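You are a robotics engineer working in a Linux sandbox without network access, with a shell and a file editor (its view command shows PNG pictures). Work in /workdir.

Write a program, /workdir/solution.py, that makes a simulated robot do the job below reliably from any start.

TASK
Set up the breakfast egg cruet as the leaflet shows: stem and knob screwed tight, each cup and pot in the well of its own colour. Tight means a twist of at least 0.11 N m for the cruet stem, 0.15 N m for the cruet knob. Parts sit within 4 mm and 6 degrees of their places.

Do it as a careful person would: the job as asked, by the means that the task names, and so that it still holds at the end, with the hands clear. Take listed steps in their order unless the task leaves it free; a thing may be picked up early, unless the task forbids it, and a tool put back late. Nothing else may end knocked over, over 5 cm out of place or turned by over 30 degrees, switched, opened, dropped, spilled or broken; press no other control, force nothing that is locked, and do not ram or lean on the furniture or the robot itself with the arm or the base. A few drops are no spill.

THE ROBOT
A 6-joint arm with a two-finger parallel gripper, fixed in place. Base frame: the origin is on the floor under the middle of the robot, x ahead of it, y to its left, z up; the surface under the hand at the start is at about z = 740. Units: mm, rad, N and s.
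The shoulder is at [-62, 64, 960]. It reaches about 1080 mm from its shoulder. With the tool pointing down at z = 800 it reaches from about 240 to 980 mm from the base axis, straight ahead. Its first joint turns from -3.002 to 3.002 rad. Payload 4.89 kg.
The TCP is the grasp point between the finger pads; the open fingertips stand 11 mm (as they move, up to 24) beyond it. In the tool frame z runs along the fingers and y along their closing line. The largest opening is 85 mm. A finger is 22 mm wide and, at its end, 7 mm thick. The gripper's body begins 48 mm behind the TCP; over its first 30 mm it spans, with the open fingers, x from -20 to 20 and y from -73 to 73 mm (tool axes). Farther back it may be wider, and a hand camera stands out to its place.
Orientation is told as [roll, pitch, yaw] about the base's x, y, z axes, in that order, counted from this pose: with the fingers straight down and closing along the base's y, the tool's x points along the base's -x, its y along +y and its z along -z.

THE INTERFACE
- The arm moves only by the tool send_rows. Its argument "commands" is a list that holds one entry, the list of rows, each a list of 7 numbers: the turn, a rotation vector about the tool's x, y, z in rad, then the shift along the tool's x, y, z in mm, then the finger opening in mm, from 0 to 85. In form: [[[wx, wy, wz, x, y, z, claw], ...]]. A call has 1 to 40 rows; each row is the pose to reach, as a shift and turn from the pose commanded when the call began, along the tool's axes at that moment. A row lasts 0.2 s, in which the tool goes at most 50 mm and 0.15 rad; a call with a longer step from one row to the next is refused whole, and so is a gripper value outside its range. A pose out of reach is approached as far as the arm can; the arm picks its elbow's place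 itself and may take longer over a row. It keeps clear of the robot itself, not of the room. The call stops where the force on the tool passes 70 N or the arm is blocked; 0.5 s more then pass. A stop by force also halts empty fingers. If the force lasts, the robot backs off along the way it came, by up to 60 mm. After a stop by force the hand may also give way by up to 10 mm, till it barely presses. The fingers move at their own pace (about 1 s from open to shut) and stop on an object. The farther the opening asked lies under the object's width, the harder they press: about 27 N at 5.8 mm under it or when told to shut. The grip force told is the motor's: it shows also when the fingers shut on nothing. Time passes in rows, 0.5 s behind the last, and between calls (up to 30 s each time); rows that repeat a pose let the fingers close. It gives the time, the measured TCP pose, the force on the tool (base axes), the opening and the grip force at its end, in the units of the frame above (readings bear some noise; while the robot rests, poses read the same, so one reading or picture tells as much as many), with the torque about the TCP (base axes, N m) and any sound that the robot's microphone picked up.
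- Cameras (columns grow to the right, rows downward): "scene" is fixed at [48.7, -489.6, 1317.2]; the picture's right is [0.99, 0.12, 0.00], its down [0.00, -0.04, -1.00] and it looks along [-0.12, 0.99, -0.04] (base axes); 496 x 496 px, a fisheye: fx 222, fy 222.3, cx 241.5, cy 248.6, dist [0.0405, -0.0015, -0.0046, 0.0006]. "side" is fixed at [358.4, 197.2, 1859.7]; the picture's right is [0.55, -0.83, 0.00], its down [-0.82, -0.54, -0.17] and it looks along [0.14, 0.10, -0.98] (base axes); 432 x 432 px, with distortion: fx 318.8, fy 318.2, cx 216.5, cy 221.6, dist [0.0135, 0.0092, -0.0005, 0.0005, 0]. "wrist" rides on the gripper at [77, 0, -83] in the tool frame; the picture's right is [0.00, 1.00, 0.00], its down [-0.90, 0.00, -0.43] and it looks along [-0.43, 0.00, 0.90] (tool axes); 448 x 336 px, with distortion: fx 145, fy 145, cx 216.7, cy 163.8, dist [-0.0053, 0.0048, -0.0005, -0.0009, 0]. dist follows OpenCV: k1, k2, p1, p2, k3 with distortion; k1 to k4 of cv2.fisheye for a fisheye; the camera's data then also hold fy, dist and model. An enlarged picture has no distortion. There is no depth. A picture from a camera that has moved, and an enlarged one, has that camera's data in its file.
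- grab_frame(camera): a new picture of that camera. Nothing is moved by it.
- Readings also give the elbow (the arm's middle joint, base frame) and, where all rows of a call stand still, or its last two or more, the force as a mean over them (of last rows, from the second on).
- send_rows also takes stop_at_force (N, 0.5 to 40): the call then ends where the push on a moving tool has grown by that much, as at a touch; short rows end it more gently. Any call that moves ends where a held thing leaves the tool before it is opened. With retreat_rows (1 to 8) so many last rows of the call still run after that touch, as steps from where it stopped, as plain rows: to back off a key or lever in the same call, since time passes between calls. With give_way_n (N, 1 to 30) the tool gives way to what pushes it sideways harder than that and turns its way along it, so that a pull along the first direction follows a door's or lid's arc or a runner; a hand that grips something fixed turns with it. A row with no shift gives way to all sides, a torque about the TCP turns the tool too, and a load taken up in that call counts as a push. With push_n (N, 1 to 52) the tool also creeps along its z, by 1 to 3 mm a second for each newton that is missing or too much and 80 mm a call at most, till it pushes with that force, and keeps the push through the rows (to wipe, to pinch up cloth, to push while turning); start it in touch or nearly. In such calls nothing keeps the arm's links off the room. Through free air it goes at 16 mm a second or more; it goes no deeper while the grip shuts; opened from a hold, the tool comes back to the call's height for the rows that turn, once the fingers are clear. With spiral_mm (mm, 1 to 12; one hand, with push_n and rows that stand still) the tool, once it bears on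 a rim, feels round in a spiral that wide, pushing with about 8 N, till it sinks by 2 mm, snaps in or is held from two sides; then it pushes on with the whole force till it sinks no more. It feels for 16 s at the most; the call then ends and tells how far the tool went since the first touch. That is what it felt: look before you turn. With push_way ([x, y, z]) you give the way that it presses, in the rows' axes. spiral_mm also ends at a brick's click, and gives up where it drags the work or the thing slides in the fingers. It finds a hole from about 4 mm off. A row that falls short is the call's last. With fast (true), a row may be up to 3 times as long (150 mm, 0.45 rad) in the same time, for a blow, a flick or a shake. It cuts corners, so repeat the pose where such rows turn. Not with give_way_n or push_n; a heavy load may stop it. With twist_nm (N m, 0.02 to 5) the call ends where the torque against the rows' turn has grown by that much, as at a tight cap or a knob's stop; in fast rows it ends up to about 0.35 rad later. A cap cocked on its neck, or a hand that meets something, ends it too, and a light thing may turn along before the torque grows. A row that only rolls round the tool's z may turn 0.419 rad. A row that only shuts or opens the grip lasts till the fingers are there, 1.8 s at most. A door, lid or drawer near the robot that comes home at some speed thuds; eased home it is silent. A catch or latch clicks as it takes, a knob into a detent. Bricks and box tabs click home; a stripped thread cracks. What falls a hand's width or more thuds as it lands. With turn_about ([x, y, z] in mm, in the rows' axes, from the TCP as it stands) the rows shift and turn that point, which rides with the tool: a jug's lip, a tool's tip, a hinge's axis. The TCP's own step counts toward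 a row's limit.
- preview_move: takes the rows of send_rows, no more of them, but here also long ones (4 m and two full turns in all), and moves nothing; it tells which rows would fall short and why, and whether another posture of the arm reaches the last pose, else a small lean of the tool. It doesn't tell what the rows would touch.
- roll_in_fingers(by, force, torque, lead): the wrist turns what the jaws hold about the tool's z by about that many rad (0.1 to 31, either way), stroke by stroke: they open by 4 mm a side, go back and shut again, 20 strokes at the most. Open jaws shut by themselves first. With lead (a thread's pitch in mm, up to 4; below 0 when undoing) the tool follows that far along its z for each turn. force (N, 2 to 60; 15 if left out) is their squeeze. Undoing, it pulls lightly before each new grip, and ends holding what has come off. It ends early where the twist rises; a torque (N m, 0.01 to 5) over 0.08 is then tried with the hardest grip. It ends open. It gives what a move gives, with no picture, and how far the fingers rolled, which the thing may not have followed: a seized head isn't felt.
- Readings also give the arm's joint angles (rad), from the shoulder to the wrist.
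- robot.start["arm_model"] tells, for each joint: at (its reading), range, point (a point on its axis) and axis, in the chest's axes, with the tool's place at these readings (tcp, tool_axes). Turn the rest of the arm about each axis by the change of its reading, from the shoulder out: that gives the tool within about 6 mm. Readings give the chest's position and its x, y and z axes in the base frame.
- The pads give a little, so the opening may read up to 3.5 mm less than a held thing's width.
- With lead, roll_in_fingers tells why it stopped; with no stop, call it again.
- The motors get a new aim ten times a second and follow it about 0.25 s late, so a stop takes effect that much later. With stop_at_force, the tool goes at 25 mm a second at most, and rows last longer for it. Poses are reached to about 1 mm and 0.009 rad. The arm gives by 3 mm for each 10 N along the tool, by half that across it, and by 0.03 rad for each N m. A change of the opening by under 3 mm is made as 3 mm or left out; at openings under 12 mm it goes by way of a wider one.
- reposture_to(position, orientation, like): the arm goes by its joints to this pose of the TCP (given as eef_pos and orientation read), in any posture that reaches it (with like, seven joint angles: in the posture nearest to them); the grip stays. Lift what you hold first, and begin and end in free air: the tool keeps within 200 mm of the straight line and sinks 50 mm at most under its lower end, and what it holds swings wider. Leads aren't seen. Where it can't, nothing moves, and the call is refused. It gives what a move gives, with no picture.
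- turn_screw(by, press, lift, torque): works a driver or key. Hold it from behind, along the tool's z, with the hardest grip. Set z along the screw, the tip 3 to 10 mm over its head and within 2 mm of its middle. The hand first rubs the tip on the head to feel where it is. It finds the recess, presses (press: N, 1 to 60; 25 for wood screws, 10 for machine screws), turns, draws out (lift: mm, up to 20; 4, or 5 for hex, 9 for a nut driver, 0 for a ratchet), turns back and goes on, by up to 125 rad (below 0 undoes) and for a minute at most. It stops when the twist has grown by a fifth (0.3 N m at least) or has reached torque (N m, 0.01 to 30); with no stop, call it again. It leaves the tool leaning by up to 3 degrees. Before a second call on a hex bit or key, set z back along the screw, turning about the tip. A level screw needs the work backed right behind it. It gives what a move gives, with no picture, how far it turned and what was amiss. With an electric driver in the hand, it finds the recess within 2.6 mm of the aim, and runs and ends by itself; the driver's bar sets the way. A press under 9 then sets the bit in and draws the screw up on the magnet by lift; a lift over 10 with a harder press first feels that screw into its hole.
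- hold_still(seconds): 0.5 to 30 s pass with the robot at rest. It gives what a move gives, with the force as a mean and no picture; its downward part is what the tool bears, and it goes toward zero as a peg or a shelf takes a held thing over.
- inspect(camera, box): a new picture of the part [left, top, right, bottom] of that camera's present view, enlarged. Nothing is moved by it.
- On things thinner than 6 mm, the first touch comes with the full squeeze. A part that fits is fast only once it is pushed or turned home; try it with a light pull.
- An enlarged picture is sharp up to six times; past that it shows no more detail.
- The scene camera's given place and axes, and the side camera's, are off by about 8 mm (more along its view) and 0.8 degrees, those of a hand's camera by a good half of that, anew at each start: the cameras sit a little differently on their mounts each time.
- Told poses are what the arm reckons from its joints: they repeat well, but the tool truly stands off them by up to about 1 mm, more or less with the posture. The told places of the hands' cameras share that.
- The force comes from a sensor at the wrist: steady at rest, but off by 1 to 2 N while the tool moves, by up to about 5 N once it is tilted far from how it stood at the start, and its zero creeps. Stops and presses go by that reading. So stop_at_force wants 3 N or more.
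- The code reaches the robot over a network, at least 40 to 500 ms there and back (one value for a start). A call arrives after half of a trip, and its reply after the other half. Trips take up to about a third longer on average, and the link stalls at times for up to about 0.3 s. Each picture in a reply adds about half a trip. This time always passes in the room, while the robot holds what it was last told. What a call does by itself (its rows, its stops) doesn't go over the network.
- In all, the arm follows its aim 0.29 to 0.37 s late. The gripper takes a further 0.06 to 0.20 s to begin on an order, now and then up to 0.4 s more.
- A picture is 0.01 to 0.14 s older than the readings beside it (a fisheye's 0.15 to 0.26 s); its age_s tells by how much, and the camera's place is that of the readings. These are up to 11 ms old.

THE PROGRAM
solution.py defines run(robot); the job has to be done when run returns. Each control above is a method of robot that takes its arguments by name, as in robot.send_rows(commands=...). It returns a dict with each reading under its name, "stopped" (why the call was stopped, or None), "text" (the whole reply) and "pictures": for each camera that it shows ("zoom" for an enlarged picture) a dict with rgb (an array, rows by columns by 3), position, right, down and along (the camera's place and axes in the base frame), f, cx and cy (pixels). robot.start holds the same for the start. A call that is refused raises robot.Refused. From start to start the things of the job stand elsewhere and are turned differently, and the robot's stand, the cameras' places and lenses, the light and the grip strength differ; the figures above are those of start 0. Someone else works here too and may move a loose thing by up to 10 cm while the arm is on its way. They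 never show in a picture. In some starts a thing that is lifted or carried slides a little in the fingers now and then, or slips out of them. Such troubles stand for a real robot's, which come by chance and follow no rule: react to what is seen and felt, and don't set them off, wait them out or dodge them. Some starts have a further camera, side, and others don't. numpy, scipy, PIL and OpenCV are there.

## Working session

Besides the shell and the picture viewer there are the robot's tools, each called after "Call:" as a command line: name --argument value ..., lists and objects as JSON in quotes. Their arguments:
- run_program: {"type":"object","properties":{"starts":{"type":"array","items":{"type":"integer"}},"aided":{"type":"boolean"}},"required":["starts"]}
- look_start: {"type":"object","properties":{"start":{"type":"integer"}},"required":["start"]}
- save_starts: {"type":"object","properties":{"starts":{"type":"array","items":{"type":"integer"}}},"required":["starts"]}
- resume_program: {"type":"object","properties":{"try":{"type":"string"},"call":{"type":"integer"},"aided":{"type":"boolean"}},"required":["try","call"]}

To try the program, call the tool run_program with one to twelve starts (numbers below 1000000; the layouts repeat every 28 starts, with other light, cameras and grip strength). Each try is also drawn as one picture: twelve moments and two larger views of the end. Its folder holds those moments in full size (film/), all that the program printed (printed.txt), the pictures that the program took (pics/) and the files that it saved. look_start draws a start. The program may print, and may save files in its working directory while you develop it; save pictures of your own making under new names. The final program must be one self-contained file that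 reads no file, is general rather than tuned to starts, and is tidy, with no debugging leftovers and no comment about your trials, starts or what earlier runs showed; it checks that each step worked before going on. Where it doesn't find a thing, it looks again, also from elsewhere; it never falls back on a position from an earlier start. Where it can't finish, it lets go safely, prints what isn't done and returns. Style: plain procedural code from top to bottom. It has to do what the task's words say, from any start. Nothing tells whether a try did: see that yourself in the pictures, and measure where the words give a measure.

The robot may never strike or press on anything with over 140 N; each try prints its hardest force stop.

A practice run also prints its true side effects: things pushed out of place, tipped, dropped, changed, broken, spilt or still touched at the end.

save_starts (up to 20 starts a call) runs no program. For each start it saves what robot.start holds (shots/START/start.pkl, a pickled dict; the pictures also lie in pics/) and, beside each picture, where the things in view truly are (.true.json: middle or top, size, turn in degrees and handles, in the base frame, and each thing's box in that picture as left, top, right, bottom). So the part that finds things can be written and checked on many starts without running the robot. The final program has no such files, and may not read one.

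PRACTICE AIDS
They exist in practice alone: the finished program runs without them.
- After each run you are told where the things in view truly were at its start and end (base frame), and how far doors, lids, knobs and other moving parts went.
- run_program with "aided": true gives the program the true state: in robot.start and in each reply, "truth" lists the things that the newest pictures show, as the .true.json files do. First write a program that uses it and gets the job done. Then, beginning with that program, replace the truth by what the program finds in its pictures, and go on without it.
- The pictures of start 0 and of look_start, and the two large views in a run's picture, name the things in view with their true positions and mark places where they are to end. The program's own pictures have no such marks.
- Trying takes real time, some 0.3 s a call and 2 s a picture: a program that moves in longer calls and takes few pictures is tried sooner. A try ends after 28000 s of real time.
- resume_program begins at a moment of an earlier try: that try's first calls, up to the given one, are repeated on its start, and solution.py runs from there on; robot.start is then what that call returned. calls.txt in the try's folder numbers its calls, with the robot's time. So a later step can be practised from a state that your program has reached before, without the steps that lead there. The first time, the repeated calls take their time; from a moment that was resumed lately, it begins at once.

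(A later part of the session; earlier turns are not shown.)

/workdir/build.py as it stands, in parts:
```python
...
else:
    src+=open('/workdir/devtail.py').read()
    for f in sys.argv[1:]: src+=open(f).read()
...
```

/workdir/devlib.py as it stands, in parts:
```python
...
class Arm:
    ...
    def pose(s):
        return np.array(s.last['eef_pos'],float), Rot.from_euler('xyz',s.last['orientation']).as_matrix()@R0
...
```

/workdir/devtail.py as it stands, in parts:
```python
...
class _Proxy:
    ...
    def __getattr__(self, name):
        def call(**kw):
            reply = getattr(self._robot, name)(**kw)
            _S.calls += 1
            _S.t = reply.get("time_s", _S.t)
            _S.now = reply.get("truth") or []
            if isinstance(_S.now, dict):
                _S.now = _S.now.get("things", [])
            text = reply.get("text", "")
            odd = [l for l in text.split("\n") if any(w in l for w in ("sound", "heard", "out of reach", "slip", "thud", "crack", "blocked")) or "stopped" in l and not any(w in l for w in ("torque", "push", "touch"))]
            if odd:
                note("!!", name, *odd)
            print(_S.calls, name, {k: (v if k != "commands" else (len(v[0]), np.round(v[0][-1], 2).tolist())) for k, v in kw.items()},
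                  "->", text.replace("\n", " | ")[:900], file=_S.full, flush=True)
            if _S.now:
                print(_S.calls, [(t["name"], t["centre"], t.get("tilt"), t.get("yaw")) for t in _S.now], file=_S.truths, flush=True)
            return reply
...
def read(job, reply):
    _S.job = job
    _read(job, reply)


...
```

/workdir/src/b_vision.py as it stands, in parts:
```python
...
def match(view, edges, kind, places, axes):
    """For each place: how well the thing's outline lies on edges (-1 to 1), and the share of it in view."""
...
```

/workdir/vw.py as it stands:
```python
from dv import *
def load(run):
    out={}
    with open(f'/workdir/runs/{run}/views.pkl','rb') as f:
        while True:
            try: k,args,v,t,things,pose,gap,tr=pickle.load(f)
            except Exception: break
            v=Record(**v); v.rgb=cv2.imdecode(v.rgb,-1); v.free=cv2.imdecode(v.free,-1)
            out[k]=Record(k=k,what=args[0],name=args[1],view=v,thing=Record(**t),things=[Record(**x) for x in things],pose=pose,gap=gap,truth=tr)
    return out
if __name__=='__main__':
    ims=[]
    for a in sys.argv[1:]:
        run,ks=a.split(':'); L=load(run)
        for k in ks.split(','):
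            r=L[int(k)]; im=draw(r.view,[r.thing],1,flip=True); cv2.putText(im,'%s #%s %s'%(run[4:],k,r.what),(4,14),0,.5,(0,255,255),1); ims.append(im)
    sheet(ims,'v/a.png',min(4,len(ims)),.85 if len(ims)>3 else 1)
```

```bash
cd /workdir; for r in runs/017_*; do echo "== $r"; grep -h "LOST\|!!\|STUCK\|touched\|viewpoint\|Error\|pulled False" $r/log.txt | sed 's/  */ /g; s/\[ /[/g; s/ \]/]/g' | cut -c1-220; tail -1 $r/log.txt; done
```

```text
== runs/017_start29
c60 t133 !! send_rows stopped in row 14: the force on the tool changed by as much as was asked; the commanded pose now lies on the row's line, as far along as the tool got 
c65 t148 !! send_rows stopped in row 8: the force on the tool changed by as much as was asked; the commanded pose now lies on the row's line, as far along as the tool got 
c96 t294 !! send_rows stopped in row 7: the force on the tool changed by as much as was asked; the commanded pose now lies on the row's line, as far along as the tool got 
c116 t329 !! send_rows stopped in row 9: the force on the tool changed by as much as was asked; the commanded pose now lies on the row's line, as far along as the tool got 
c121 t343 !! send_rows stopped in row 7: the force on the tool changed by as much as was asked; the commanded pose now lies on the row's line, as far along as the tool got 
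c149 t552 !! send_rows stopped in row 16: the force on the tool changed by as much as was asked; the commanded pose now lies on the row's line, as far along as the tool got 
c169 t585 !! send_rows stopped in row 15: the force on the tool changed by as much as was asked; the commanded pose now lies on the row's line, as far along as the tool got 
c190 t622 !! send_rows stopped in row 16: the force on the tool changed by as much as was asked; the commanded pose now lies on the row's line, as far along as the tool got 
c210 t658 !! send_rows stopped in row 15: the force on the tool changed by as much as was asked; the commanded pose now lies on the row's line, as far along as the tool got 
c230 t692 !! send_rows stopped in row 15: the force on the tool changed by as much as was asked; the commanded pose now lies on the row's line, as far along as the tool got 
c249 t727 !! send_rows stopped in row 14: the force on the tool changed by as much as was asked; the commanded pose now lies on the row's line, as far along as the tool got 
c266 t758 !! send_rows stopped in row 14: the force on the tool changed by as much as was asked; the commanded pose now lies on the row's line, as far along as the tool got 
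c287 t795 !! send_rows stopped in row 14: the force on the tool changed by as much as was asked; the commanded pose now lies on the row's line, as far along as the tool got 
c308 t831 !! send_rows stopped in row 13: the force on the tool changed by as much as was asked; the commanded pose now lies on the row's line, as far along as the tool got 
c328 t866 !! send_rows stopped in row 14: the force on the tool changed by as much as was asked; the commanded pose now lies on the row's line, as far along as the tool got 
c396 t1004 !! send_rows stopped in row 17: the force on the tool changed by as much as was asked; the commanded pose now lies on the row's line, as far along as the tool got 
c429 t1062 end; real seconds 3895.96 cpu 92.06 
== runs/017_start30
c61 t140 !! send_rows stopped in row 13: the force on the tool changed by as much as was asked; the commanded pose now lies on the row's line, as far along as the tool got 
c66 t154 !! send_rows stopped in row 8: the force on the tool changed by as much as was asked; the commanded pose now lies on the row's line, as far along as the tool got 
c98 t306 !! send_rows stopped in row 6: the force on the tool changed by as much as was asked; the commanded pose now lies on the row's line, as far along as the tool got 
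c118 t341 !! send_rows stopped in row 7: the force on the tool changed by as much as was asked; the commanded pose now lies on the row's line, as far along as the tool got 
c125 t350 !! send_rows stopped in row 11: the force on the tool changed by as much as was asked; the commanded pose now lies on the row's line, as far along as the tool got 
c130 t365 !! send_rows stopped in row 8: the force on the tool changed by as much as was asked; the commanded pose now lies on the row's line, as far along as the tool got 
c157 t564 !! send_rows stopped in row 15: the force on the tool changed by as much as was asked; the commanded pose now lies on the row's line, as far along as the tool got 
c175 t599 !! send_rows stopped in row 15: the force on the tool changed by as much as was asked; the commanded pose now lies on the row's line, as far along as the tool got 
c195 t644 !! send_rows stopped in row 14: the force on the tool changed by as much as was asked; the commanded pose now lies on the row's line, as far along as the tool got 
c214 t679 !! send_rows stopped in row 15: the force on the tool changed by as much as was asked; the commanded pose now lies on the row's line, as far along as the tool got 
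c234 t715 !! send_rows stopped in row 14: the force on the tool changed by as much as was asked; the commanded pose now lies on the row's line, as far along as the tool got 
c254 t749 !! send_rows stopped in row 15: the force on the tool changed by as much as was asked; the commanded pose now lies on the row's line, as far along as the tool got 
c275 t786 !! send_rows stopped in row 14: the force on the tool changed by as much as was asked; the commanded pose now lies on the row's line, as far along as the tool got 
c296 t824 !! send_rows stopped in row 16: the force on the tool changed by as much as was asked; the commanded pose now lies on the row's line, as far along as the tool got 
c315 t862 !! send_rows stopped in row 15: the force on the tool changed by as much as was asked; the commanded pose now lies on the row's line, as far along as the tool got 
c335 t899 !! send_rows stopped in row 14: the force on the tool changed by as much as was asked; the commanded pose now lies on the row's line, as far along as the tool got 
c429 t1086 end; real seconds 3849.02 cpu 89.72 
== runs/017_start31
c59 t132 !! send_rows stopped in row 13: the force on the tool changed by as much as was asked; the commanded pose now lies on the row's line, as far along as the tool got 
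c64 t147 !! send_rows stopped in row 8: the force on the tool changed by as much as was asked; the commanded pose now lies on the row's line, as far along as the tool got 
c94 t296 !! send_rows stopped in row 6: the force on the tool changed by as much as was asked; the commanded pose now lies on the row's line, as far along as the tool got 
c113 t329 !! send_rows stopped in row 7: the force on the tool changed by as much as was asked; the commanded pose now lies on the row's line, as far along as the tool got 
c120 t337 !! send_rows stopped in row 10: the force on the tool changed by as much as was asked; the commanded pose now lies on the row's line, as far along as the tool got 
c125 t352 !! send_rows stopped in row 8: the force on the tool changed by as much as was asked; the commanded pose now lies on the row's line, as far along as the tool got 
c153 t558 !! send_rows stopped in row 14: the force on the tool changed by as much as was asked; the commanded pose now lies on the row's line, as far along as the tool got 
c173 t593 !! send_rows stopped in row 15: the force on the tool changed by as much as was asked; the commanded pose now lies on the row's line, as far along as the tool got 
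c194 t632 !! send_rows stopped in row 15: the force on the tool changed by as much as was asked; the commanded pose now lies on the row's line, as far along as the tool got 
c215 t671 !! send_rows stopped in row 15: the force on the tool changed by as much as was asked; the commanded pose now lies on the row's line, as far along as the tool got 
c234 t706 !! send_rows stopped in row 14: the force on the tool changed by as much as was asked; the commanded pose now lies on the row's line, as far along as the tool got 
c252 t737 !! send_rows stopped in row 16: the force on the tool changed by as much as was asked; the commanded pose now lies on the row's line, as far along as the tool got 
c271 t770 !! send_rows stopped in row 14: the force on the tool changed by as much as was asked; the commanded pose now lies on the row's line, as far along as the tool got 
c291 t806 !! send_rows stopped in row 15: the force on the tool changed by as much as was asked; the commanded pose now lies on the row's line, as far along as the tool got 
c309 t838 !! send_rows stopped in row 14: the force on the tool changed by as much as was asked; the commanded pose now lies on the row's line, as far along as the tool got 
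c327 t870 !! send_rows stopped in row 14: the force on the tool changed by as much as was asked; the commanded pose now lies on the row's line, as far along as the tool got 
c421 t1057 end; real seconds 3706.73 cpu 90.19 
== runs/017_start33
c61 t139 !! send_rows stopped in row 14: the force on the tool changed by as much as was asked; the commanded pose now lies on the row's line, as far along as the tool got 
c66 t154 !! send_rows stopped in row 8: the force on the tool changed by as much as was asked; the commanded pose now lies on the row's line, as far along as the tool got 
c97 t300 !! send_rows stopped in row 6: the force on the tool changed by as much as was asked; the commanded pose now lies on the row's line, as far along as the tool got 
c115 t333 !! send_rows stopped in row 7: the force on the tool changed by as much as was asked; the commanded pose now lies on the row's line, as far along as the tool got 
c122 t341 !! send_rows stopped in row 9: the force on the tool changed by as much as was asked; the commanded pose now lies on the row's line, as far along as the tool got 
c127 t355 !! send_rows stopped in row 8: the force on the tool changed by as much as was asked; the commanded pose now lies on the row's line, as far along as the tool got 
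c155 t561 !! send_rows stopped in row 16: the force on the tool changed by as much as was asked; the commanded pose now lies on the row's line, as far along as the tool got 
c176 t599 !! send_rows stopped in row 15: the force on the tool changed by as much as was asked; the commanded pose now lies on the row's line, as far along as the tool got 
c197 t637 !! send_rows stopped in row 15: the force on the tool changed by as much as was asked; the commanded pose now lies on the row's line, as far along as the tool got 
c216 t670 viewpoint [699.87 -89.5 740.] #29 | true-seen [-0.7 -0.2 0.] tilt 0 yaw -90.0
c218 t674 viewpoint [699.87 -89.5 740.] #30 | true-seen [-0.7 -0.2 0.] tilt 0 yaw -90.0
c220 t679 viewpoint [699.87 -89.5 740.] #31 | true-seen [-0.7 -0.2 0.] tilt 0 yaw -90.0
c236 t711 !! send_rows stopped in row 16: the force on the tool changed by as much as was asked; the commanded pose now lies on the row's line, as far along as the tool got 
c256 t747 !! send_rows stopped in row 14: the force on the tool changed by as much as was asked; the commanded pose now lies on the row's line, as far along as the tool got 
c276 t783 !! send_rows stopped in row 13: the force on the tool changed by as much as was asked; the commanded pose now lies on the row's line, as far along as the tool got 
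c295 t818 !! send_rows stopped in row 15: the force on the tool changed by as much as was asked; the commanded pose now lies on the row's line, as far along as the tool got 
c316 t858 !! send_rows stopped in row 15: the force on the tool changed by as much as was asked; the commanded pose now lies on the row's line, as far along as the tool got 
c336 t895 !! send_rows stopped in row 14: the force on the tool changed by as much as was asked; the commanded pose now lies on the row's line, as far along as the tool got 
c357 t932 !! send_rows stopped in row 13: the force on the tool changed by as much as was asked; the commanded pose now lies on the row's line, as far along as the tool got 
c446 t1114 end; real seconds 3984.89 cpu 93.09 
== runs/017_start34
c62 t145 !! send_rows stopped in row 14: the force on the tool changed by as much as was asked; the commanded pose now lies on the row's line, as far along as the tool got 
c67 t160 !! send_rows stopped in row 8: the force on the tool changed by as much as was asked; the commanded pose now lies on the row's line, as far along as the tool got 
c97 t305 !! send_rows stopped in row 6: the force on the tool changed by as much as was asked; the commanded pose now lies on the row's line, as far along as the tool got 
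c116 t341 !! send_rows stopped in row 8: the force on the tool changed by as much as was asked; the commanded pose now lies on the row's line, as far along as the tool got 
c121 t356 !! send_rows stopped in row 8: the force on the tool changed by as much as was asked; the commanded pose now lies on the row's line, as far along as the tool got 
c150 t559 !! send_rows stopped in row 14: the force on the tool changed by as much as was asked; the commanded pose now lies on the row's line, as far along as the tool got 
c171 t600 !! send_rows stopped in row 15: the force on the tool changed by as much as was asked; the commanded pose now lies on the row's line, as far along as the tool got 
c191 t640 !! send_rows stopped in row 15: the force on the tool changed by as much as was asked; the commanded pose now lies on the row's line, as far along as the tool got 
c212 t681 !! send_rows stopped in row 15: the force on the tool changed by as much as was asked; the commanded pose now lies on the row's line, as far along as the tool got 
c231 t718 !! send_rows stopped in row 15: the force on the tool changed by as much as was asked; the commanded pose now lies on the row's line, as far along as the tool got 
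c249 t751 !! send_rows stopped in row 15: the force on the tool changed by as much as was asked; the commanded pose now lies on the row's line, as far along as the tool got 
c269 t788 !! send_rows stopped in row 14: the force on the tool changed by as much as was asked; the commanded pose now lies on the row's line, as far along as the tool got 
c288 t828 !! send_rows stopped in row 15: the force on the tool changed by as much as was asked; the commanded pose now lies on the row's line, as far along as the tool got 
c309 t867 !! send_rows stopped in row 13: the force on the tool changed by as much as was asked; the commanded pose now lies on the row's line, as far along as the tool got 
c327 t904 !! send_rows stopped in row 14: the force on the tool changed by as much as was asked; the commanded pose now lies on the row's line, as far along as the tool got 
c418 t1096 end; real seconds 3623.89 cpu 88.94 
== runs/017_start36
c61 t139 !! send_rows stopped in row 9: the force on the tool changed by as much as was asked; the commanded pose now lies on the row's line, as far along as the tool got 
c68 t147 !! send_rows stopped in row 10: the force on the tool changed by as much as was asked; the commanded pose now lies on the row's line, as far along as the tool got 
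c75 t155 !! send_rows stopped in row 9: the force on the tool changed by as much as was asked; the commanded pose now lies on the row's line, as far along as the tool got 
c82 t163 !! send_rows stopped in row 9: the force on the tool changed by as much as was asked; the commanded pose now lies on the row's line, as far along as the tool got 
< truncated lines 99-154 >
...the force on the tool changed by as much as was asked; the commanded pose now lies on the row's line, as far along as the tool got 
c257 t796 !! send_rows stopped in row 15: the force on the tool changed by as much as was asked; the commanded pose now lies on the row's line, as far along as the tool got 
c276 t834 !! send_rows stopped in row 15: the force on the tool changed by as much as was asked; the commanded pose now lies on the row's line, as far along as the tool got 
c297 t876 !! send_rows stopped in row 15: the force on the tool changed by as much as was asked; the commanded pose now lies on the row's line, as far along as the tool got 
c316 t914 !! send_rows stopped in row 14: the force on the tool changed by as much as was asked; the commanded pose now lies on the row's line, as far along as the tool got 
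c334 t953 !! send_rows stopped in row 14: the force on the tool changed by as much as was asked; the commanded pose now lies on the row's line, as far along as the tool got 
c426 t1151 end; real seconds 3907.89 cpu 87.72 
== runs/017_start42
c62 t143 !! send_rows stopped in row 14: the force on the tool changed by as much as was asked; the commanded pose now lies on the row's line, as far along as the tool got 
c67 t158 !! send_rows stopped in row 8: the force on the tool changed by as much as was asked; the commanded pose now lies on the row's line, as far along as the tool got 
c97 t305 !! send_rows stopped in row 7: the force on the tool changed by as much as was asked; the commanded pose now lies on the row's line, as far along as the tool got 
c114 t335 !! send_rows stopped in row 6: the force on the tool changed by as much as was asked; the commanded pose now lies on the row's line, as far along as the tool got 
c131 t366 !! send_rows stopped in row 9: the force on the tool changed by as much as was asked; the commanded pose now lies on the row's line, as far along as the tool got 
c136 t381 !! send_rows stopped in row 8: the force on the tool changed by as much as was asked; the commanded pose now lies on the row's line, as far along as the tool got 
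c161 t586 !! send_rows stopped in row 15: the force on the tool changed by as much as was asked; the commanded pose now lies on the row's line, as far along as the tool got 
c178 t618 !! send_rows stopped in row 16: the force on the tool changed by as much as was asked; the commanded pose now lies on the row's line, as far along as the tool got 
c196 t654 !! send_rows stopped in row 15: the force on the tool changed by as much as was asked; the commanded pose now lies on the row's line, as far along as the tool got 
c216 t691 !! send_rows stopped in row 15: the force on the tool changed by as much as was asked; the commanded pose now lies on the row's line, as far along as the tool got 
c240 t744 !! send_rows stopped in row 13: the force on the tool changed by as much as was asked; the commanded pose now lies on the row's line, as far along as the tool got 
c259 t778 !! send_rows stopped in row 15: the force on the tool changed by as much as was asked; the commanded pose now lies on the row's line, as far along as the tool got 
c276 t810 !! send_rows stopped in row 17: the force on the tool changed by as much as was asked; the commanded pose now lies on the row's line, as far along as the tool got 
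c297 t848 !! send_rows stopped in row 15: the force on the tool changed by as much as was asked; the commanded pose now lies on the row's line, as far along as the tool got 
c317 t885 !! send_rows stopped in row 14: the force on the tool changed by as much as was asked; the commanded pose now lies on the row's line, as far along as the tool got 
c336 t921 !! send_rows stopped in row 16: the force on the tool changed by as much as was asked; the commanded pose now lies on the row's line, as far along as the tool got 
c424 t1100 end; real seconds 3763.39 cpu 85.96 
== runs/017_start45
c61 t138 !! send_rows stopped in row 14: the force on the tool changed by as much as was asked; the commanded pose now lies on the row's line, as far along as the tool got 
c66 t152 !! send_rows stopped in row 8: the force on the tool changed by as much as was asked; the commanded pose now lies on the row's line, as far along as the tool got 
c91 t292 viewpoint [712.84 423.81 740.] #7 | true-seen [-0.4 1.2 0.] tilt 0 yaw 26.0
c93 t296 viewpoint [712.84 423.81 740.] #8 | true-seen [-0.4 1.2 0.] tilt 0 yaw 26.0
c95 t300 viewpoint [712.84 423.81 740.] #9 | true-seen [-0.4 1.2 0.] tilt 0 yaw 26.0
c112 t332 !! send_rows stopped in row 5: the force on the tool changed by as much as was asked; the commanded pose now lies on the row's line, as far along as the tool got 
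c134 t371 !! send_rows stopped in row 10: the force on the tool changed by as much as was asked; the commanded pose now lies on the row's line, as far along as the tool got 
c139 t385 !! send_rows stopped in row 6: the force on the tool changed by as much as was asked; the commanded pose now lies on the row's line, as far along as the tool got 
c169 t591 !! send_rows stopped in row 15: the force on the tool changed by as much as was asked; the commanded pose now lies on the row's line, as far along as the tool got 
c190 t632 !! send_rows stopped in row 15: the force on the tool changed by as much as was asked; the commanded pose now lies on the row's line, as far along as the tool got 
c210 t668 !! send_rows stopped in row 14: the force on the tool changed by as much as was asked; the commanded pose now lies on the row's line, as far along as the tool got 
c230 t704 !! send_rows stopped in row 16: the force on the tool changed by as much as was asked; the commanded pose now lies on the row's line, as far along as the tool got 
c249 t738 !! send_rows stopped in row 12: the force on the tool changed by as much as was asked; the commanded pose now lies on the row's line, as far along as the tool got 
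c268 t771 !! send_rows stopped in row 14: the force on the tool changed by as much as was asked; the commanded pose now lies on the row's line, as far along as the tool got 
c288 t806 !! send_rows stopped in row 13: the force on the tool changed by as much as was asked; the commanded pose now lies on the row's line, as far along as the tool got 
c309 t843 !! send_rows stopped in row 14: the force on the tool changed by as much as was asked; the commanded pose now lies on the row's line, as far along as the tool got 
c328 t880 !! send_rows stopped in row 15: the force on the tool changed by as much as was asked; the commanded pose now lies on the row's line, as far along as the tool got 
c349 t917 !! send_rows stopped in row 15: the force on the tool changed by as much as was asked; the commanded pose now lies on the row's line, as far along as the tool got 
c438 t1096 end; real seconds 3734.61 cpu 88.68 
== runs/017_start46
c61 t134 !! send_rows stopped in row 14: the force on the tool changed by as much as was asked; the commanded pose now lies on the row's line, as far along as the tool got 
c66 t148 !! send_rows stopped in row 8: the force on the tool changed by as much as was asked; the commanded pose now lies on the row's line, as far along as the tool got 
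c96 t292 !! send_rows stopped in row 7: the force on the tool changed by as much as was asked; the commanded pose now lies on the row's line, as far along as the tool got 
c117 t330 !! send_rows stopped in row 10: the force on the tool changed by as much as was asked; the commanded pose now lies on the row's line, as far along as the tool got 
c122 t345 !! send_rows stopped in row 8: the force on the tool changed by as much as was asked; the commanded pose now lies on the row's line, as far along as the tool got 
c150 t542 !! send_rows stopped in row 15: the force on the tool changed by as much as was asked; the commanded pose now lies on the row's line, as far along as the tool got 
c171 t577 !! send_rows stopped in row 13: the force on the tool changed by as much as was asked; the commanded pose now lies on the row's line, as far along as the tool got 
c191 t612 !! send_rows stopped in row 15: the force on the tool changed by as much as was asked; the commanded pose now lies on the row's line, as far along as the tool got 
c209 t642 !! send_rows stopped in row 4: the force on the tool changed by as much as was asked; the commanded pose now lies on the row's line, as far along as the tool got 
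c216 t649 !! send_rows stopped in row 4: the force on the tool changed by as much as was asked; the commanded pose now lies on the row's line, as far along as the tool got 
c223 t656 !! send_rows stopped in row 10: the force on the tool changed by as much as was asked; the commanded pose now lies on the row's line, as far along as the tool got 
c230 t663 !! send_rows stopped in row 4: the force on the tool changed by as much as was asked; the commanded pose now lies on the row's line, as far along as the tool got 
c237 t670 !! send_rows stopped in row 10: the force on the tool changed by as much as was asked; the commanded pose now lies on the row's line, as far along as the tool got 
c244 t677 !! send_rows stopped in row 5: the force on the tool changed by as much as was asked; the commanded pose now lies on the row's line, as far along as the tool got 
c251 t683 !! send_rows stopped in row 3: the force on the tool changed by as much as was asked; the commanded pose now lies on the row's line, as far along as the tool got 
c258 t690 !! send_rows stopped in row 10: the force on the tool changed by as much as was asked; the commanded pose now lies on the row's line, as far along as the tool got 
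c277 t722 !! send_rows stopped in row 14: the force on the tool changed by as much as was asked; the commanded pose now lies on the row's line, as far along as the tool got 
c293 t750 !! send_rows stopped in row 13: the force on the tool changed by as much as was asked; the commanded pose now lies on the row's line, as far along as the tool got 
c312 t782 !! send_rows stopped in row 14: the force on the tool changed by as much as was asked; the commanded pose now lies on the row's line, as far along as the tool got 
c332 t817 !! send_rows stopped in row 16: the force on the tool changed by as much as was asked; the commanded pose now lies on the row's line, as far along as the tool got 
c351 t853 !! send_rows stopped in row 15: the force on the tool changed by as much as was asked; the commanded pose now lies on the row's line, as far along as the tool got 
c372 t892 !! send_rows stopped in row 14: the force on the tool changed by as much as was asked; the commanded pose now lies on the row's line, as far along as the tool got 
c389 t930 STUCK the hand has no room there 
c394 t939 !! send_rows stopped in row 4: the force on the tool changed by as much as was asked; the commanded pose now lies on the row's line, as far along as the tool got 
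c400 t946 !! send_rows stopped in row 4: the force on the tool changed by as much as was asked; the commanded pose now lies on the row's line, as far along as the tool got 
c418 t979 !! send_rows stopped in row 7: the force on the tool changed by as much as was asked; the commanded pose now lies on the row's line, as far along as the tool got 
c446 t1027 !! send_rows stopped in row 2: the force on the tool passed its limit at 74 N (the readings are from after the stop); the commanded pose is now the measured one 
c452 t1036 !! send_rows stopped in row 17: the force on the tool changed by as much as was asked; the commanded pose now lies on the row's line, as far along as the tool got 
c459 t1047 !! send_rows stopped in row 16: the force on the tool changed by as much as was asked; the commanded pose now lies on the row's line, as far along as the tool got 
c468 t1062 !! send_rows stopped in row 4: the force on the tool changed by as much as was asked; the commanded pose now lies on the row's line, as far along as the tool got 
c495 t1111 end; real seconds 3893.41 cpu 93.58 
== runs/017_start50
c62 t141 !! send_rows stopped in row 12: the force on the tool changed by as much as was asked; the commanded pose now lies on the row's line, as far along as the tool got 
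c67 t156 !! send_rows stopped in row 7: the force on the tool changed by as much as was asked; the commanded pose now lies on the row's line, as far along as the tool got 
c98 t302 viewpoint [1021.14 284.9 740.] #8 | true-seen [-1.2 0.9 0.] tilt 0 yaw -136.0
c100 t306 viewpoint [1021.14 284.9 740.] #9 | true-seen [-1.2 0.9 0.] tilt 0 yaw -136.0
c102 t310 viewpoint [1021.14 284.9 740.] #10 | true-seen [-1.2 0.9 0.] tilt 0 yaw -136.0
c102 t310 STUCK the hand has no room there 
c118 t341 !! send_rows stopped in row 7: the force on the tool changed by as much as was asked; the commanded pose now lies on the row's line, as far along as the tool got 
c137 t374 !! send_rows stopped in row 10: the force on the tool changed by as much as was asked; the commanded pose now lies on the row's line, as far along as the tool got 
c142 t389 !! send_rows stopped in row 8: the force on the tool changed by as much as was asked; the commanded pose now lies on the row's line, as far along as the tool got 
c169 t590 !! send_rows stopped in row 14: the force on the tool changed by as much as was asked; the commanded pose now lies on the row's line, as far along as the tool got 
c189 t625 !! send_rows stopped in row 15: the force on the tool changed by as much as was asked; the commanded pose now lies on the row's line, as far along as the tool got 
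c206 t657 !! send_rows stopped in row 13: the force on the tool changed by as much as was asked; the commanded pose now lies on the row's line, as far along as the tool got 
c224 t690 !! send_rows stopped in row 15: the force on the tool changed by as much as was asked; the commanded pose now lies on the row's line, as far along as the tool got 
c244 t726 !! send_rows stopped in row 15: the force on the tool changed by as much as was asked; the commanded pose now lies on the row's line, as far along as the tool got 
c263 t760 !! send_rows stopped in row 14: the force on the tool changed by as much as was asked; the commanded pose now lies on the row's line, as far along as the tool got 
c282 t791 !! send_rows stopped in row 14: the force on the tool changed by as much as was asked; the commanded pose now lies on the row's line, as far along as the tool got 
c299 t821 !! send_rows stopped in row 14: the force on the tool changed by as much as was asked; the commanded pose now lies on the row's line, as far along as the tool got 
c319 t857 !! send_rows stopped in row 14: the force on the tool changed by as much as was asked; the commanded pose now lies on the row's line, as far along as the tool got 
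c340 t896 !! send_rows stopped in row 13: the force on the tool changed by as much as was asked; the commanded pose now lies on the row's line, as far along as the tool got 
c344 t904 end; real seconds 2951.39 cpu 67.93 
```

```bash
cd /workdir; cat > ev.py <<'E'
"""events in a run's truth: things that moved while not held"""
import ast,sys,numpy as np,re
for run in sys.argv[1:]:
    print('==',run)
    last={}
    poses={}
    for l in open(f'/workdir/runs/{run}/full.txt'):
        m=re.match(r'(\d+) (\w+).*?time_s: ([\d.]+) \| eef_pos: (\[.*?\]).*finger_gap: ([\d.]+)',l)
        if m: poses[int(m[1])]=(float(m[3]),np.array(ast.literal_eval(m[4])),float(m[5]))
    prev=None
    for l in open(f'/workdir/runs/{run}/truths.txt'):
        n,rest=l.split(' ',1); n=int(n); T=ast.literal_eval(rest)
        if n not in poses: continue
        t,tcp,gap=poses[n]
        for name,c,tilt,yaw in T:
            c=np.array(c)
            if np.linalg.norm(c-tcp)<75 or ('spoon' in name and np.linalg.norm(c-tcp)<90): 
                last.setdefault(name,[]).append(c); continue
            known=last.setdefault(name,[])
            if n>60 and not any(np.linalg.norm(c-k)<5 for k in known): print(n,t,name,c,tilt,yaw,'tcp',tcp,gap)
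            known.append(c)
E
python3 ev.py $(ls runs | grep ^017)
```

```text
== 017_start29
== 017_start30
== 017_start31
== 017_start33
203 648.1 blue egg cup [ 735. -142.  763.] 0 86.0 tcp [699.1 -89.2 838.6] 68.5
204 649.3 blue egg cup [ 755. -170.  763.] 0 87.0 tcp [697.6 -89.8 839.7] 68.5
== 017_start34
== 017_start36
== 017_start38
== 017_start39
== 017_start42
== 017_start45
== 017_start46
402 948.8 egg spoon [529. 212. 746.] 87 -48.0 tcp [615.5 271.4 910.6] 14.8
490 1102.8 egg spoon [556. 448. 764.] 87 -11.0 tcp [536.1 430.6 917.3] 5.1
== 017_start50
84 278.2 spoon ring [1077.  264.  750.] 0 -39.0 tcp [1010.1  282.5  818.3] 41.6
85 279.4 spoon ring [1106.  254.  750.] 0 -39.0 tcp [1011.1  282.3  818.2] 41.6
```

```bash
cd /workdir; python3 - <<'E'
s=open('devtail.py').read()
s=s.replace('("torque", "push", "touch"))]','("torque", "as was asked"))]')
open('devtail.py','w').write(s)
E
cat > lg.sh <<'E'
#!/bin/bash
# lg.sh run [from-call to-call]
grep -v " best \| things \|as was asked" runs/$1/log.txt | awk -v a=${2:-0} -v b=${3:-9999} '{c=substr($1,2)+0; if (c>=a && c<=b || $1!~/^c[0-9]/) print}' | sed 's/  */ /g; s/\[ /[/g; s/ \]/]/g; s/; the commanded pose.*//; s/| true-seen/|/; s/\.\]/]/g; s/\. / /g; s/-0\b\([] ]\)/0\1/g' | cut -c1-230
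E
grep -c LOST runs/017*/log.txt | tr '\n' ' '; ./lg.sh 017_start46 196 265; echo; ./lg.sh 017_start46 374 500
```

```text
runs/017_start29/log.txt:0 runs/017_start30/log.txt:0 runs/017_start31/log.txt:0 runs/017_start33/log.txt:0 runs/017_start34/log.txt:0 runs/017_start36/log.txt:0 runs/017_start38/log.txt:0 runs/017_start39/log.txt:0 runs/017_start42/log.txt:0 runs/017_start45/log.txt:0 runs/017_start46/log.txt:0 runs/017_start50/log.txt:0 c197 t623 confirm blue cup <cup [346.1 531.5 739.5] yaw 0.0 s 0.54> [-0.37 -0.32 -0.48] [-0.26 -0.43 0.43] #25 | [0.9 -0.5 0.5] tilt 0 yaw 58.0
c202 t632 closed blue cup 49.60 [-0.35 -0.81 0.52 -0.01 0.01] [-0.2 0.5 1.3] 
c205 t638 hold blue cup 49.60 0.62 [-0.1 0 -0.1] [0 0] *0.72 [2.2 -0.1 -4.2] [0 0.6] 0.54 [-1 0.1 2.8] [0 1.9] #26 | [1 1.1 -3.7] tilt 0 yaw 58.0
c206 t638 board <base [517.4 459.3 740] yaw 33.5 s 0.93> [-0.2 -0.1 0] #27 | [-0.4 -0.3 0] tilt 0 yaw -147.0
c208 t641 over blue cup [0.73 0.31 0.25 0 0] 
c209 t642 lowered blue cup 10.65 [0.13 0.21 10.65 0 0] [-0.6 0.3 0.9] 49.60 
c212 t644 hold blue cup 49.60 *0.69 [0.1 0 -0.1] [0 0] 0.69 [0.5 0 -1] [0 0] 0.42 [1.5 0.1 9.2] [0 9.1] #28 | [1.1 1.2 -3.7] tilt 0 yaw 58.0
c213 t644 board <base [517.5 459.4 740] yaw 33.5 s 0.93> [0.1 0.14 0] #29 | [-0.5 -0.4 0] tilt 0 yaw -147.0
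c215 t647 over blue cup [-0.01 0.12 0.36 0 0] 
c216 t649 lowered blue cup 10.46 [-0.01 0.12 10.46 0 0] [-0.2 0.7 1.5] 49.60 
c219 t651 hold blue cup 49.60 *0.69 [-0.2 0 0] [0 0] 0.69 [-0.2 0 0.1] [0 0] 0.48 [2.6 0 5.6] [0 8.3] #30 | [1.4 1.2 -3.9] tilt 1 yaw 58.0
c220 t651 board <base [517.5 459.4 740] yaw 33.5 s 0.93> [0.03 0 0] #31 | [-0.5 -0.4 0] tilt 0 yaw -147.0
c222 t654 over blue cup [-0.15 -0.36 -0.37 0 0] 
c223 t656 lowered blue cup 4.03 [-0.25 -0.36 4.03 0 0] [-0.8 0.6 1.8] 49.60 
c226 t658 hold blue cup 49.60 *0.67 [0 0.1 0] [0 0] 0.68 [0 0.1 0] [0 0.2] 0.55 [3 0.2 5.2] [0 8.3] #32 | [0.9 1.7 -4] tilt 1 yaw 58.0
c227 t658 board <base [517.6 459.3 740] yaw 33.5 s 0.93> [0.09 -0.08 0] #33 | [-0.6 -0.3 0] tilt 0 yaw -147.0
c229 t661 over blue cup [0.9 0.78 -0.03 0 0] 
c230 t663 lowered blue cup 11.97 [0.6 0.88 11.97 0 0] [-0.3 0.4 1.3] 49.60 
c233 t665 hold blue cup 49.60 *0.70 [0.2 0.1 0] [0 0] 0.71 [0.3 0.1 0] [0 0.1] 0.52 [3.2 0.2 5.2] [0 8.1] #34 | [1.1 1.4 -3.8] tilt 1 yaw 58.0
c234 t665 board <base [517.5 459.5 740] yaw 33.5 s 0.93> [-0.11 0.2 0] #35 | [-0.5 -0.5 0] tilt 0 yaw -147.0
c236 t668 over blue cup [-0.39 0.25 -0.33 0 0] 
c237 t670 lowered blue cup 4.07 [-0.49 -0.75 4.07 0 0.01] [-0.5 0.4 1.2] 49.60 
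c240 t672 hold blue cup 49.60 *0.66 [0.1 0 0] [0 0] 0.70 [0.8 -0.1 -1.3] [0 0] 0.58 [3.7 0 4.7] [0 8.7] #36 | [1.9 0.6 -4.1] tilt 1 yaw 58.0
c241 t672 board <base [517.3 459.4 740] yaw 33.5 s 0.93> [-0.19 -0.14 0] #37 | [-0.3 -0.4 0] tilt 0 yaw -147.0
c243 t675 over blue cup [-0.08 -0.35 -0.09 0 0] 
c244 t677 lowered blue cup 10.11 [-0.98 -0.45 10.11 0 0] [-0.8 0.4 0.4] 49.60 
c247 t679 hold blue cup 49.60 *0.67 [0.5 -0.1 0] [0 0] 0.69 [0.5 -0.2 0.1] [0 0.1] 0.55 [-2.8 -0.1 7.2] [0 1.4] #38 | [2.1 1.3 -4.1] tilt 1 yaw 58.0
c248 t679 board <base [517.5 459.2 740] yaw 33.5 s 0.93> [0.13 -0.16 0] #39 | [-0.5 -0.2 0] tilt 0 yaw -147.0
c250 t682 over blue cup [0.35 -0.29 -0.1 0 0] 
c251 t683 lowered blue cup 11.60 [-0.25 -0.39 11.6 0 0] [-1.2 0.1 0.7] 49.60 
c254 t685 hold blue cup 49.60 *0.70 [-0.2 -0.1 -0.1] [0 0] 0.71 [-0.1 -0.1 -0.2] [0 0.1] 0.55 [-3.4 0 7.1] [0 1.4] #40 | [1.8 1 -3.7] tilt 0 yaw 58.0
c255 t685 board <base [517.5 459.4 740] yaw 33.5 s 0.93> [0.05 0.17 0] #41 | [-0.5 -0.4 0] tilt 0 yaw -147.0
c257 t688 over blue cup [0.41 0.2 0.28 0 0] 
c258 t690 lowered blue cup 3.98 [0.31 0.3 3.98 0 -0.01] [-0.6 0.8 0.9] 49.60 
c261 t694 seated blue cup <cup [496.7 385.5 749.3] yaw 33.5 s 0.73> [-0.05 -0.17 -0.73] 1.78 #42 | [-0.1 -0.1 0.7] tilt 0 yaw 58.0
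c263 t698 confirm white pot <pot [247.3 489.4 740.1] yaw 0.0 s 0.65> [-0.22 0.22 0.11] [0.11 0.02 -0.02] #43 | [-0.3 -0.4 -0.1] tilt 0 yaw 80.0

c375 t895 seated egg <egg [537.8 534 776.4] yaw 33.7 s 0.48> [-0.81 0.09 0.12] 1.03 #66 | [-0.1 -0.6 -0.1] tilt 11 yaw 101.0
c377 t910 board <rack [455.2 830.8 740] yaw -45.6 s 0.58> [0.3 0.39 0] #67 
c384 t921 closed spoon 5.10 [-0.42 0.1 0.85 0 0] [-0.3 -0.1 -0.3] 
c388 t930 hold spoon 5.10 0.25 [-0.3 0.5 0] [0.1 0.2] 0.22 [0 0.3 -0.1] [0.1 0.4] *0.45 [-8.5 -0.2 -19.5] [0.6 -7.4] #68 | [-1.5 0.2 -19] tilt 0 yaw -57.0
c389 t930 support ring <holes [517.9 459.1 848] yaw 31.3 s 0.59> [0.68 -0.11 -0.01] #69 | [-0.8 -0.2 0] tilt 0 yaw -56.0
c389 t930 STUCK the hand has no room there 
c391 t935 hold spoon 5.10 0.53 [0.7 -0.7 0] [0.8 0.9] *0.69 [1.9 -0.1 -0.2] [0.5 2.1] 0.64 [29.3 0 11.3] [0.2 21] #70 | [-4.1 -3 -17] tilt 8 yaw 11.0
c393 t938 over spoon [2.17 0.1 4.37 0 0] 
c394 t939 lowered spoon 8.17 [3.07 -0.4 8.17 0 0.01] [1.9 0.6 0.4] 6.10 
c397 t941 hold spoon 6.10 *0.67 [0 0 0] [0.1 0.3] 0.67 [0.1 0 -0.3] [0.1 0.3] 0.73 [3.3 1.6 11] [-0.6 0.5] #71 | [-5.8 -2.5 -8.3] tilt 9 yaw 10.0
c399 t944 over spoon [1.06 0.14 3.93 0 0] 
c400 t946 lowered spoon 1.63 [1.26 -0.16 1.63 0 -0.01] [0.9 0.4 -2.2] 5.10 
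c405 t956 board <rack [455.1 830.2 740] yaw -46.0 s 0.74> [-0.12 -0.58 0] #72 
c410 t965 closed spoon 5.10 [-0.14 0.4 -0.25 0 -0.01] [0.2 -0.3 -0.3] 
c414 t974 hold spoon 5.10 *0.68 [-0.5 0.4 0] [-0.4 0] 0.69 [-1.8 0.4 0.6] [-0.4 -0.4] 0.63 [1.2 0.3 -3.1] [-0.2 9.3] #73 | [0 -0.4 -0.3] tilt 0 yaw -149.0
c415 t974 support ring <holes [517.7 459.5 847.9] yaw 32.8 s 0.49> [-0.13 0.42 -0.05] #74 | [-0.7 -0.6 0.1] tilt 0 yaw -56.0
c417 t977 over spoon [0.3 0.2 0.38 0 0] 
c418 t979 lowered spoon 69.08 [0.2 0.1 69.08 0 0] [-0.9 0.3 1.9] 5.10 
c421 t981 hold spoon 5.10 *0.72 [-0.5 0.5 0] [-0.2 -0.4] 0.72 [-1.1 0.6 0.7] [-0.2 -0.3] 0.64 [3.5 0.3 -7.4] [-0.1 5.1] #75 | [-0.1 -0.4 -0.4] tilt 1 yaw -147.0
c422 t981 support ring <holes [517.5 459.8 847.9] yaw 34.7 s 0.45> [-0.18 0.28 -0.08] #76 | [-0.5 -0.8 0.1] tilt 0 yaw -56.0
c424 t984 over spoon [0.3 -0.34 0.09 0 0] 
c427 t991 lowered spoon 8.29 [-0.7 0.16 8.29 -0.01 0] [-0.5 0.9 1.5] 5.10 
c430 t994 seated spoon <head [498.3 487.6 785.6] yaw -145.3 s 0.35> [-0.25 0.39 0.12] 0.52 #77 
c433 t1001 board <rack [455 830.5 740] yaw -45.9 s 0.64> [-0.12 0.26 0] #78 
c440 t1011 closed spoon 5.10 [0.52 -0.08 -0.66 0 -0.01] [0.3 -0.3 -0.3] 
c446 t1027 !! send_rows stopped in row 2: the force on the tool passed its limit at 74 N (the readings are from after the stop)
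c447 t1027 hold spoon 5.10 *0.43 [-0.4 0.5 0] [-0.6 -0.5] 0.44 [-2.4 0.8 -0.2] [-0.7 -1.9] 0.31 [-43.2 -0.3 -0.4] [0.2 -25.1] #79 | [11.7 -18.3 11.4] tilt 25 yaw 125.0
c448 t1027 support ring <holes [517.7 459.5 847.8] yaw 31.8 s 0.56> [0.2 -0.31 -0.03] #80 | [-0.7 -0.5 0.2] tilt 0 yaw -57.0
c450 t1030 over spoon [0.23 0.45 -0.5 0 0] 
c452 t1036 lowered spoon 16.40 [-0.17 -0.15 16.4 0 0] [2.3 0.9 -0.6] 5.10 
c455 t1040 hold spoon 5.10 *0.42 [-0.1 2 0] [-1.4 0.6] 0.39 [-0.7 0.5 -0.1] [-0.5 0] 0.48 [-10.1 0.5 7.6] [-0.4 -13.6] #81 | [12.3 -18.6 12.1] tilt 27 yaw 122.0
c456 t1040 support ring <holes [517.1 459.4 847.8] yaw 33.5 s 0.53> [-0.69 -0.01 0] #82 | [0 -0.5 0.2] tilt 0 yaw -57.0
c457 t1041 over spoon [-0.28 0.13 -0.02 0 0] 
c459 t1047 lowered spoon 14.98 [-1.38 -1.47 14.98 0 -0.01] [1 1 0.1] 5.10 
c462 t1051 hold spoon 5.10 *0.41 [-0.1 0.5 0] [-0.4 0.2] 0.40 [0.1 0.5 -0.3] [-0.3 0.2] 0.41 [4.8 0.3 14.7] [-0.3 2.5] #83 | [12.4 -18.5 11.9] tilt 27 yaw 124.0
c463 t1051 support ring <holes [517.3 459.3 847.8] yaw 32.8 s 0.48> [0.21 -0.18 -0.06] #84 | [-0.2 -0.3 0.2] tilt 0 yaw -57.0
c465 t1054 over spoon [-0.7 0.44 0.55 0 0] 
c468 t1062 lowered spoon 9.25 [-1 -1.66 9.25 0 0] [3.7 0.2 0.6] 5.10 
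c471 t1064 seated spoon <head [546.7 477.2 785.8] yaw 122.8 s 0.24> [0.57 0.03 0.01] 0.93 #85 
c474 t1074 board <rack [454.9 830.8 740] yaw -45.9 s 0.69> [-0.1 0.31 0] #86 
c481 t1084 closed spoon 5.10 [-0.01 -0.52 0.42 -0.01 0] [0 0.1 0] 
c485 t1094 hold spoon 5.10 *0.59 [-0.4 -0.3 0] [0.1 -0.2] 0.59 [-0.7 -0.2 1.3] [0.1 -0.2] 0.51 [-2.3 -0.2 10] [0.7 -4.6] #87 | [-0.6 -1.4 0.1] tilt 0 yaw 32.0
c486 t1094 support ring <holes [517.4 459.6 847.8] yaw 32.4 s 0.64> [0.17 0.31 0.04] #88 | [-0.4 -0.7 0.2] tilt 0 yaw -57.0
c488 t1097 over spoon [0.04 0.85 0.21 0 0] 
c491 t1104 lowered spoon 7.61 [0.04 -0.05 7.61 0 0] [0.5 0.3 -0.7] 5.10 
c494 t1107 seated spoon <head [535.8 430.7 786] yaw 32.4 s 0.36> [-0.21 0.38 -0.16] 0.25 #89 
c495 t1111 end; real seconds 3893.41 cpu 93.58 
```

```bash
cd /workdir; cat > slides.py <<'E'
"""how held things truly moved in the fingers"""
import ast,sys,numpy as np,re
from scipy.spatial.transform import Rotation
np.set_printoptions(suppress=True,precision=1)
for run in sys.argv[1:]:
    poses={}
    for l in open(f'/workdir/runs/{run}/full.txt'):
        m=re.match(r'(\d+) (\w+).*?time_s: ([\d.]+) \| eef_pos: (\[.*?\]) \| orientation: (\[.*?\]).*finger_gap: ([\d.]+) \| gripper_force: ([\d.]+)',l)
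        if m: poses[int(m[1])]=(float(m[3]),np.array(ast.literal_eval(m[4])),Rotation.from_euler('xyz',ast.literal_eval(m[5])).as_matrix(),float(m[6]),float(m[7]))
    held=None; out=[]; n_carry=0
    for l in open(f'/workdir/runs/{run}/truths.txt'):
        n,rest=l.split(' ',1); n=int(n)
        if n not in poses: continue
        T=ast.literal_eval(rest); t,tcp,R,gap,force=poses[n]
        if force<10: held=None; continue
        if held is None:
            c=[x for x in T if np.linalg.norm(np.array(x[1])+[0,0,45*('egg spoon'==x[0])]-(tcp-20*R[:,2]))<32 and abs(gap-{'egg spoon':5,'spoon ring':24,'boiled egg':41.5}.get(x[0],32 if 'pot' in x[0] else 50))<1.2]
            if not c: continue
            held=[c[0][0],(np.array(c[0][1])-tcp)@R,c[0][2],0,0]; n_carry+=1; continue
        c=[x for x in T if x[0]==held[0]]
        if not c: continue
        x=min(c,key=lambda x:np.linalg.norm((np.array(x[1])-tcp)@R-held[1]))
        d=(np.array(x[1])-tcp)@R-held[1]
        if np.linalg.norm(d-held[3])>2.5 or abs(x[2]-held[4])>3:
            held[3],held[4]=d,x[2]; out.append(f'   c{n} t{t:.0f} {x[0]} moved {d} tilt {x[2]} gap {gap} z {tcp[2]:.0f}')
    print(run,n_carry,'carries'); print('\n'.join(out)) if out else 0
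E
python3 slides.py $(ls runs | grep "^01[47]")
```

```text
014_start0 13 carries
014_start22 12 carries
   c207 t668 green egg cup moved [ 1.7 -1.8 -0.4] tilt 0 gap 49.7 z 824
   c321 t879 boiled egg moved [ 0.2  0.2 -4.9] tilt 0 gap 40.0 z 916
017_start29 15 carries
   c184 t613 green egg cup moved [ 0.6 -0.3 -5.5] tilt 0 gap 49.5 z 939
   c372 t960 egg spoon moved [ 0.5 -1.3 -2.4] tilt 0 gap 5.3 z 975
017_start30 18 carries
017_start31 17 carries
017_start33 18 carries
017_start34 15 carries
017_start36 18 carries
017_start38 16 carries
   c161 t394 spoon ring moved [0.5 1.2 0.2] tilt 6 gap 24.0 z 902
   c166 t398 spoon ring moved [0.3 1.  0.2] tilt 1 gap 24.0 z 914
017_start39 17 carries
017_start42 18 carries
   c419 t1091 egg spoon moved [-1.2 -2.3 -0.4] tilt 1 gap 5.3 z 916
017_start45 18 carries
017_start46 15 carries
   c390 t935 egg spoon moved [-2.5 -0.9  0.1] tilt 8 gap 5.1 z 856
   c392 t937 egg spoon moved [-9.4 -0.2  5.3] tilt 8 gap 5.5 z 848
   c400 t946 egg spoon moved [-21.5   0.3   7.2] tilt 1 gap 5.1 z 841
   c444 t1025 egg spoon moved [-8.2 14.6  6.7] tilt 20 gap 13.7 z 1004
   c445 t1026 egg spoon moved [-10.9  16.9   7.9] tilt 23 gap 17.3 z 1000
   c446 t1027 egg spoon moved [-24.7   1.    1.4] tilt 25 gap 5.1 z 994
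017_start50 10 carries
```

```bash
cd /workdir; python3 vw.py 017_start46:26,68,73,79,66,77,85,89
```

```text
(no output)
```

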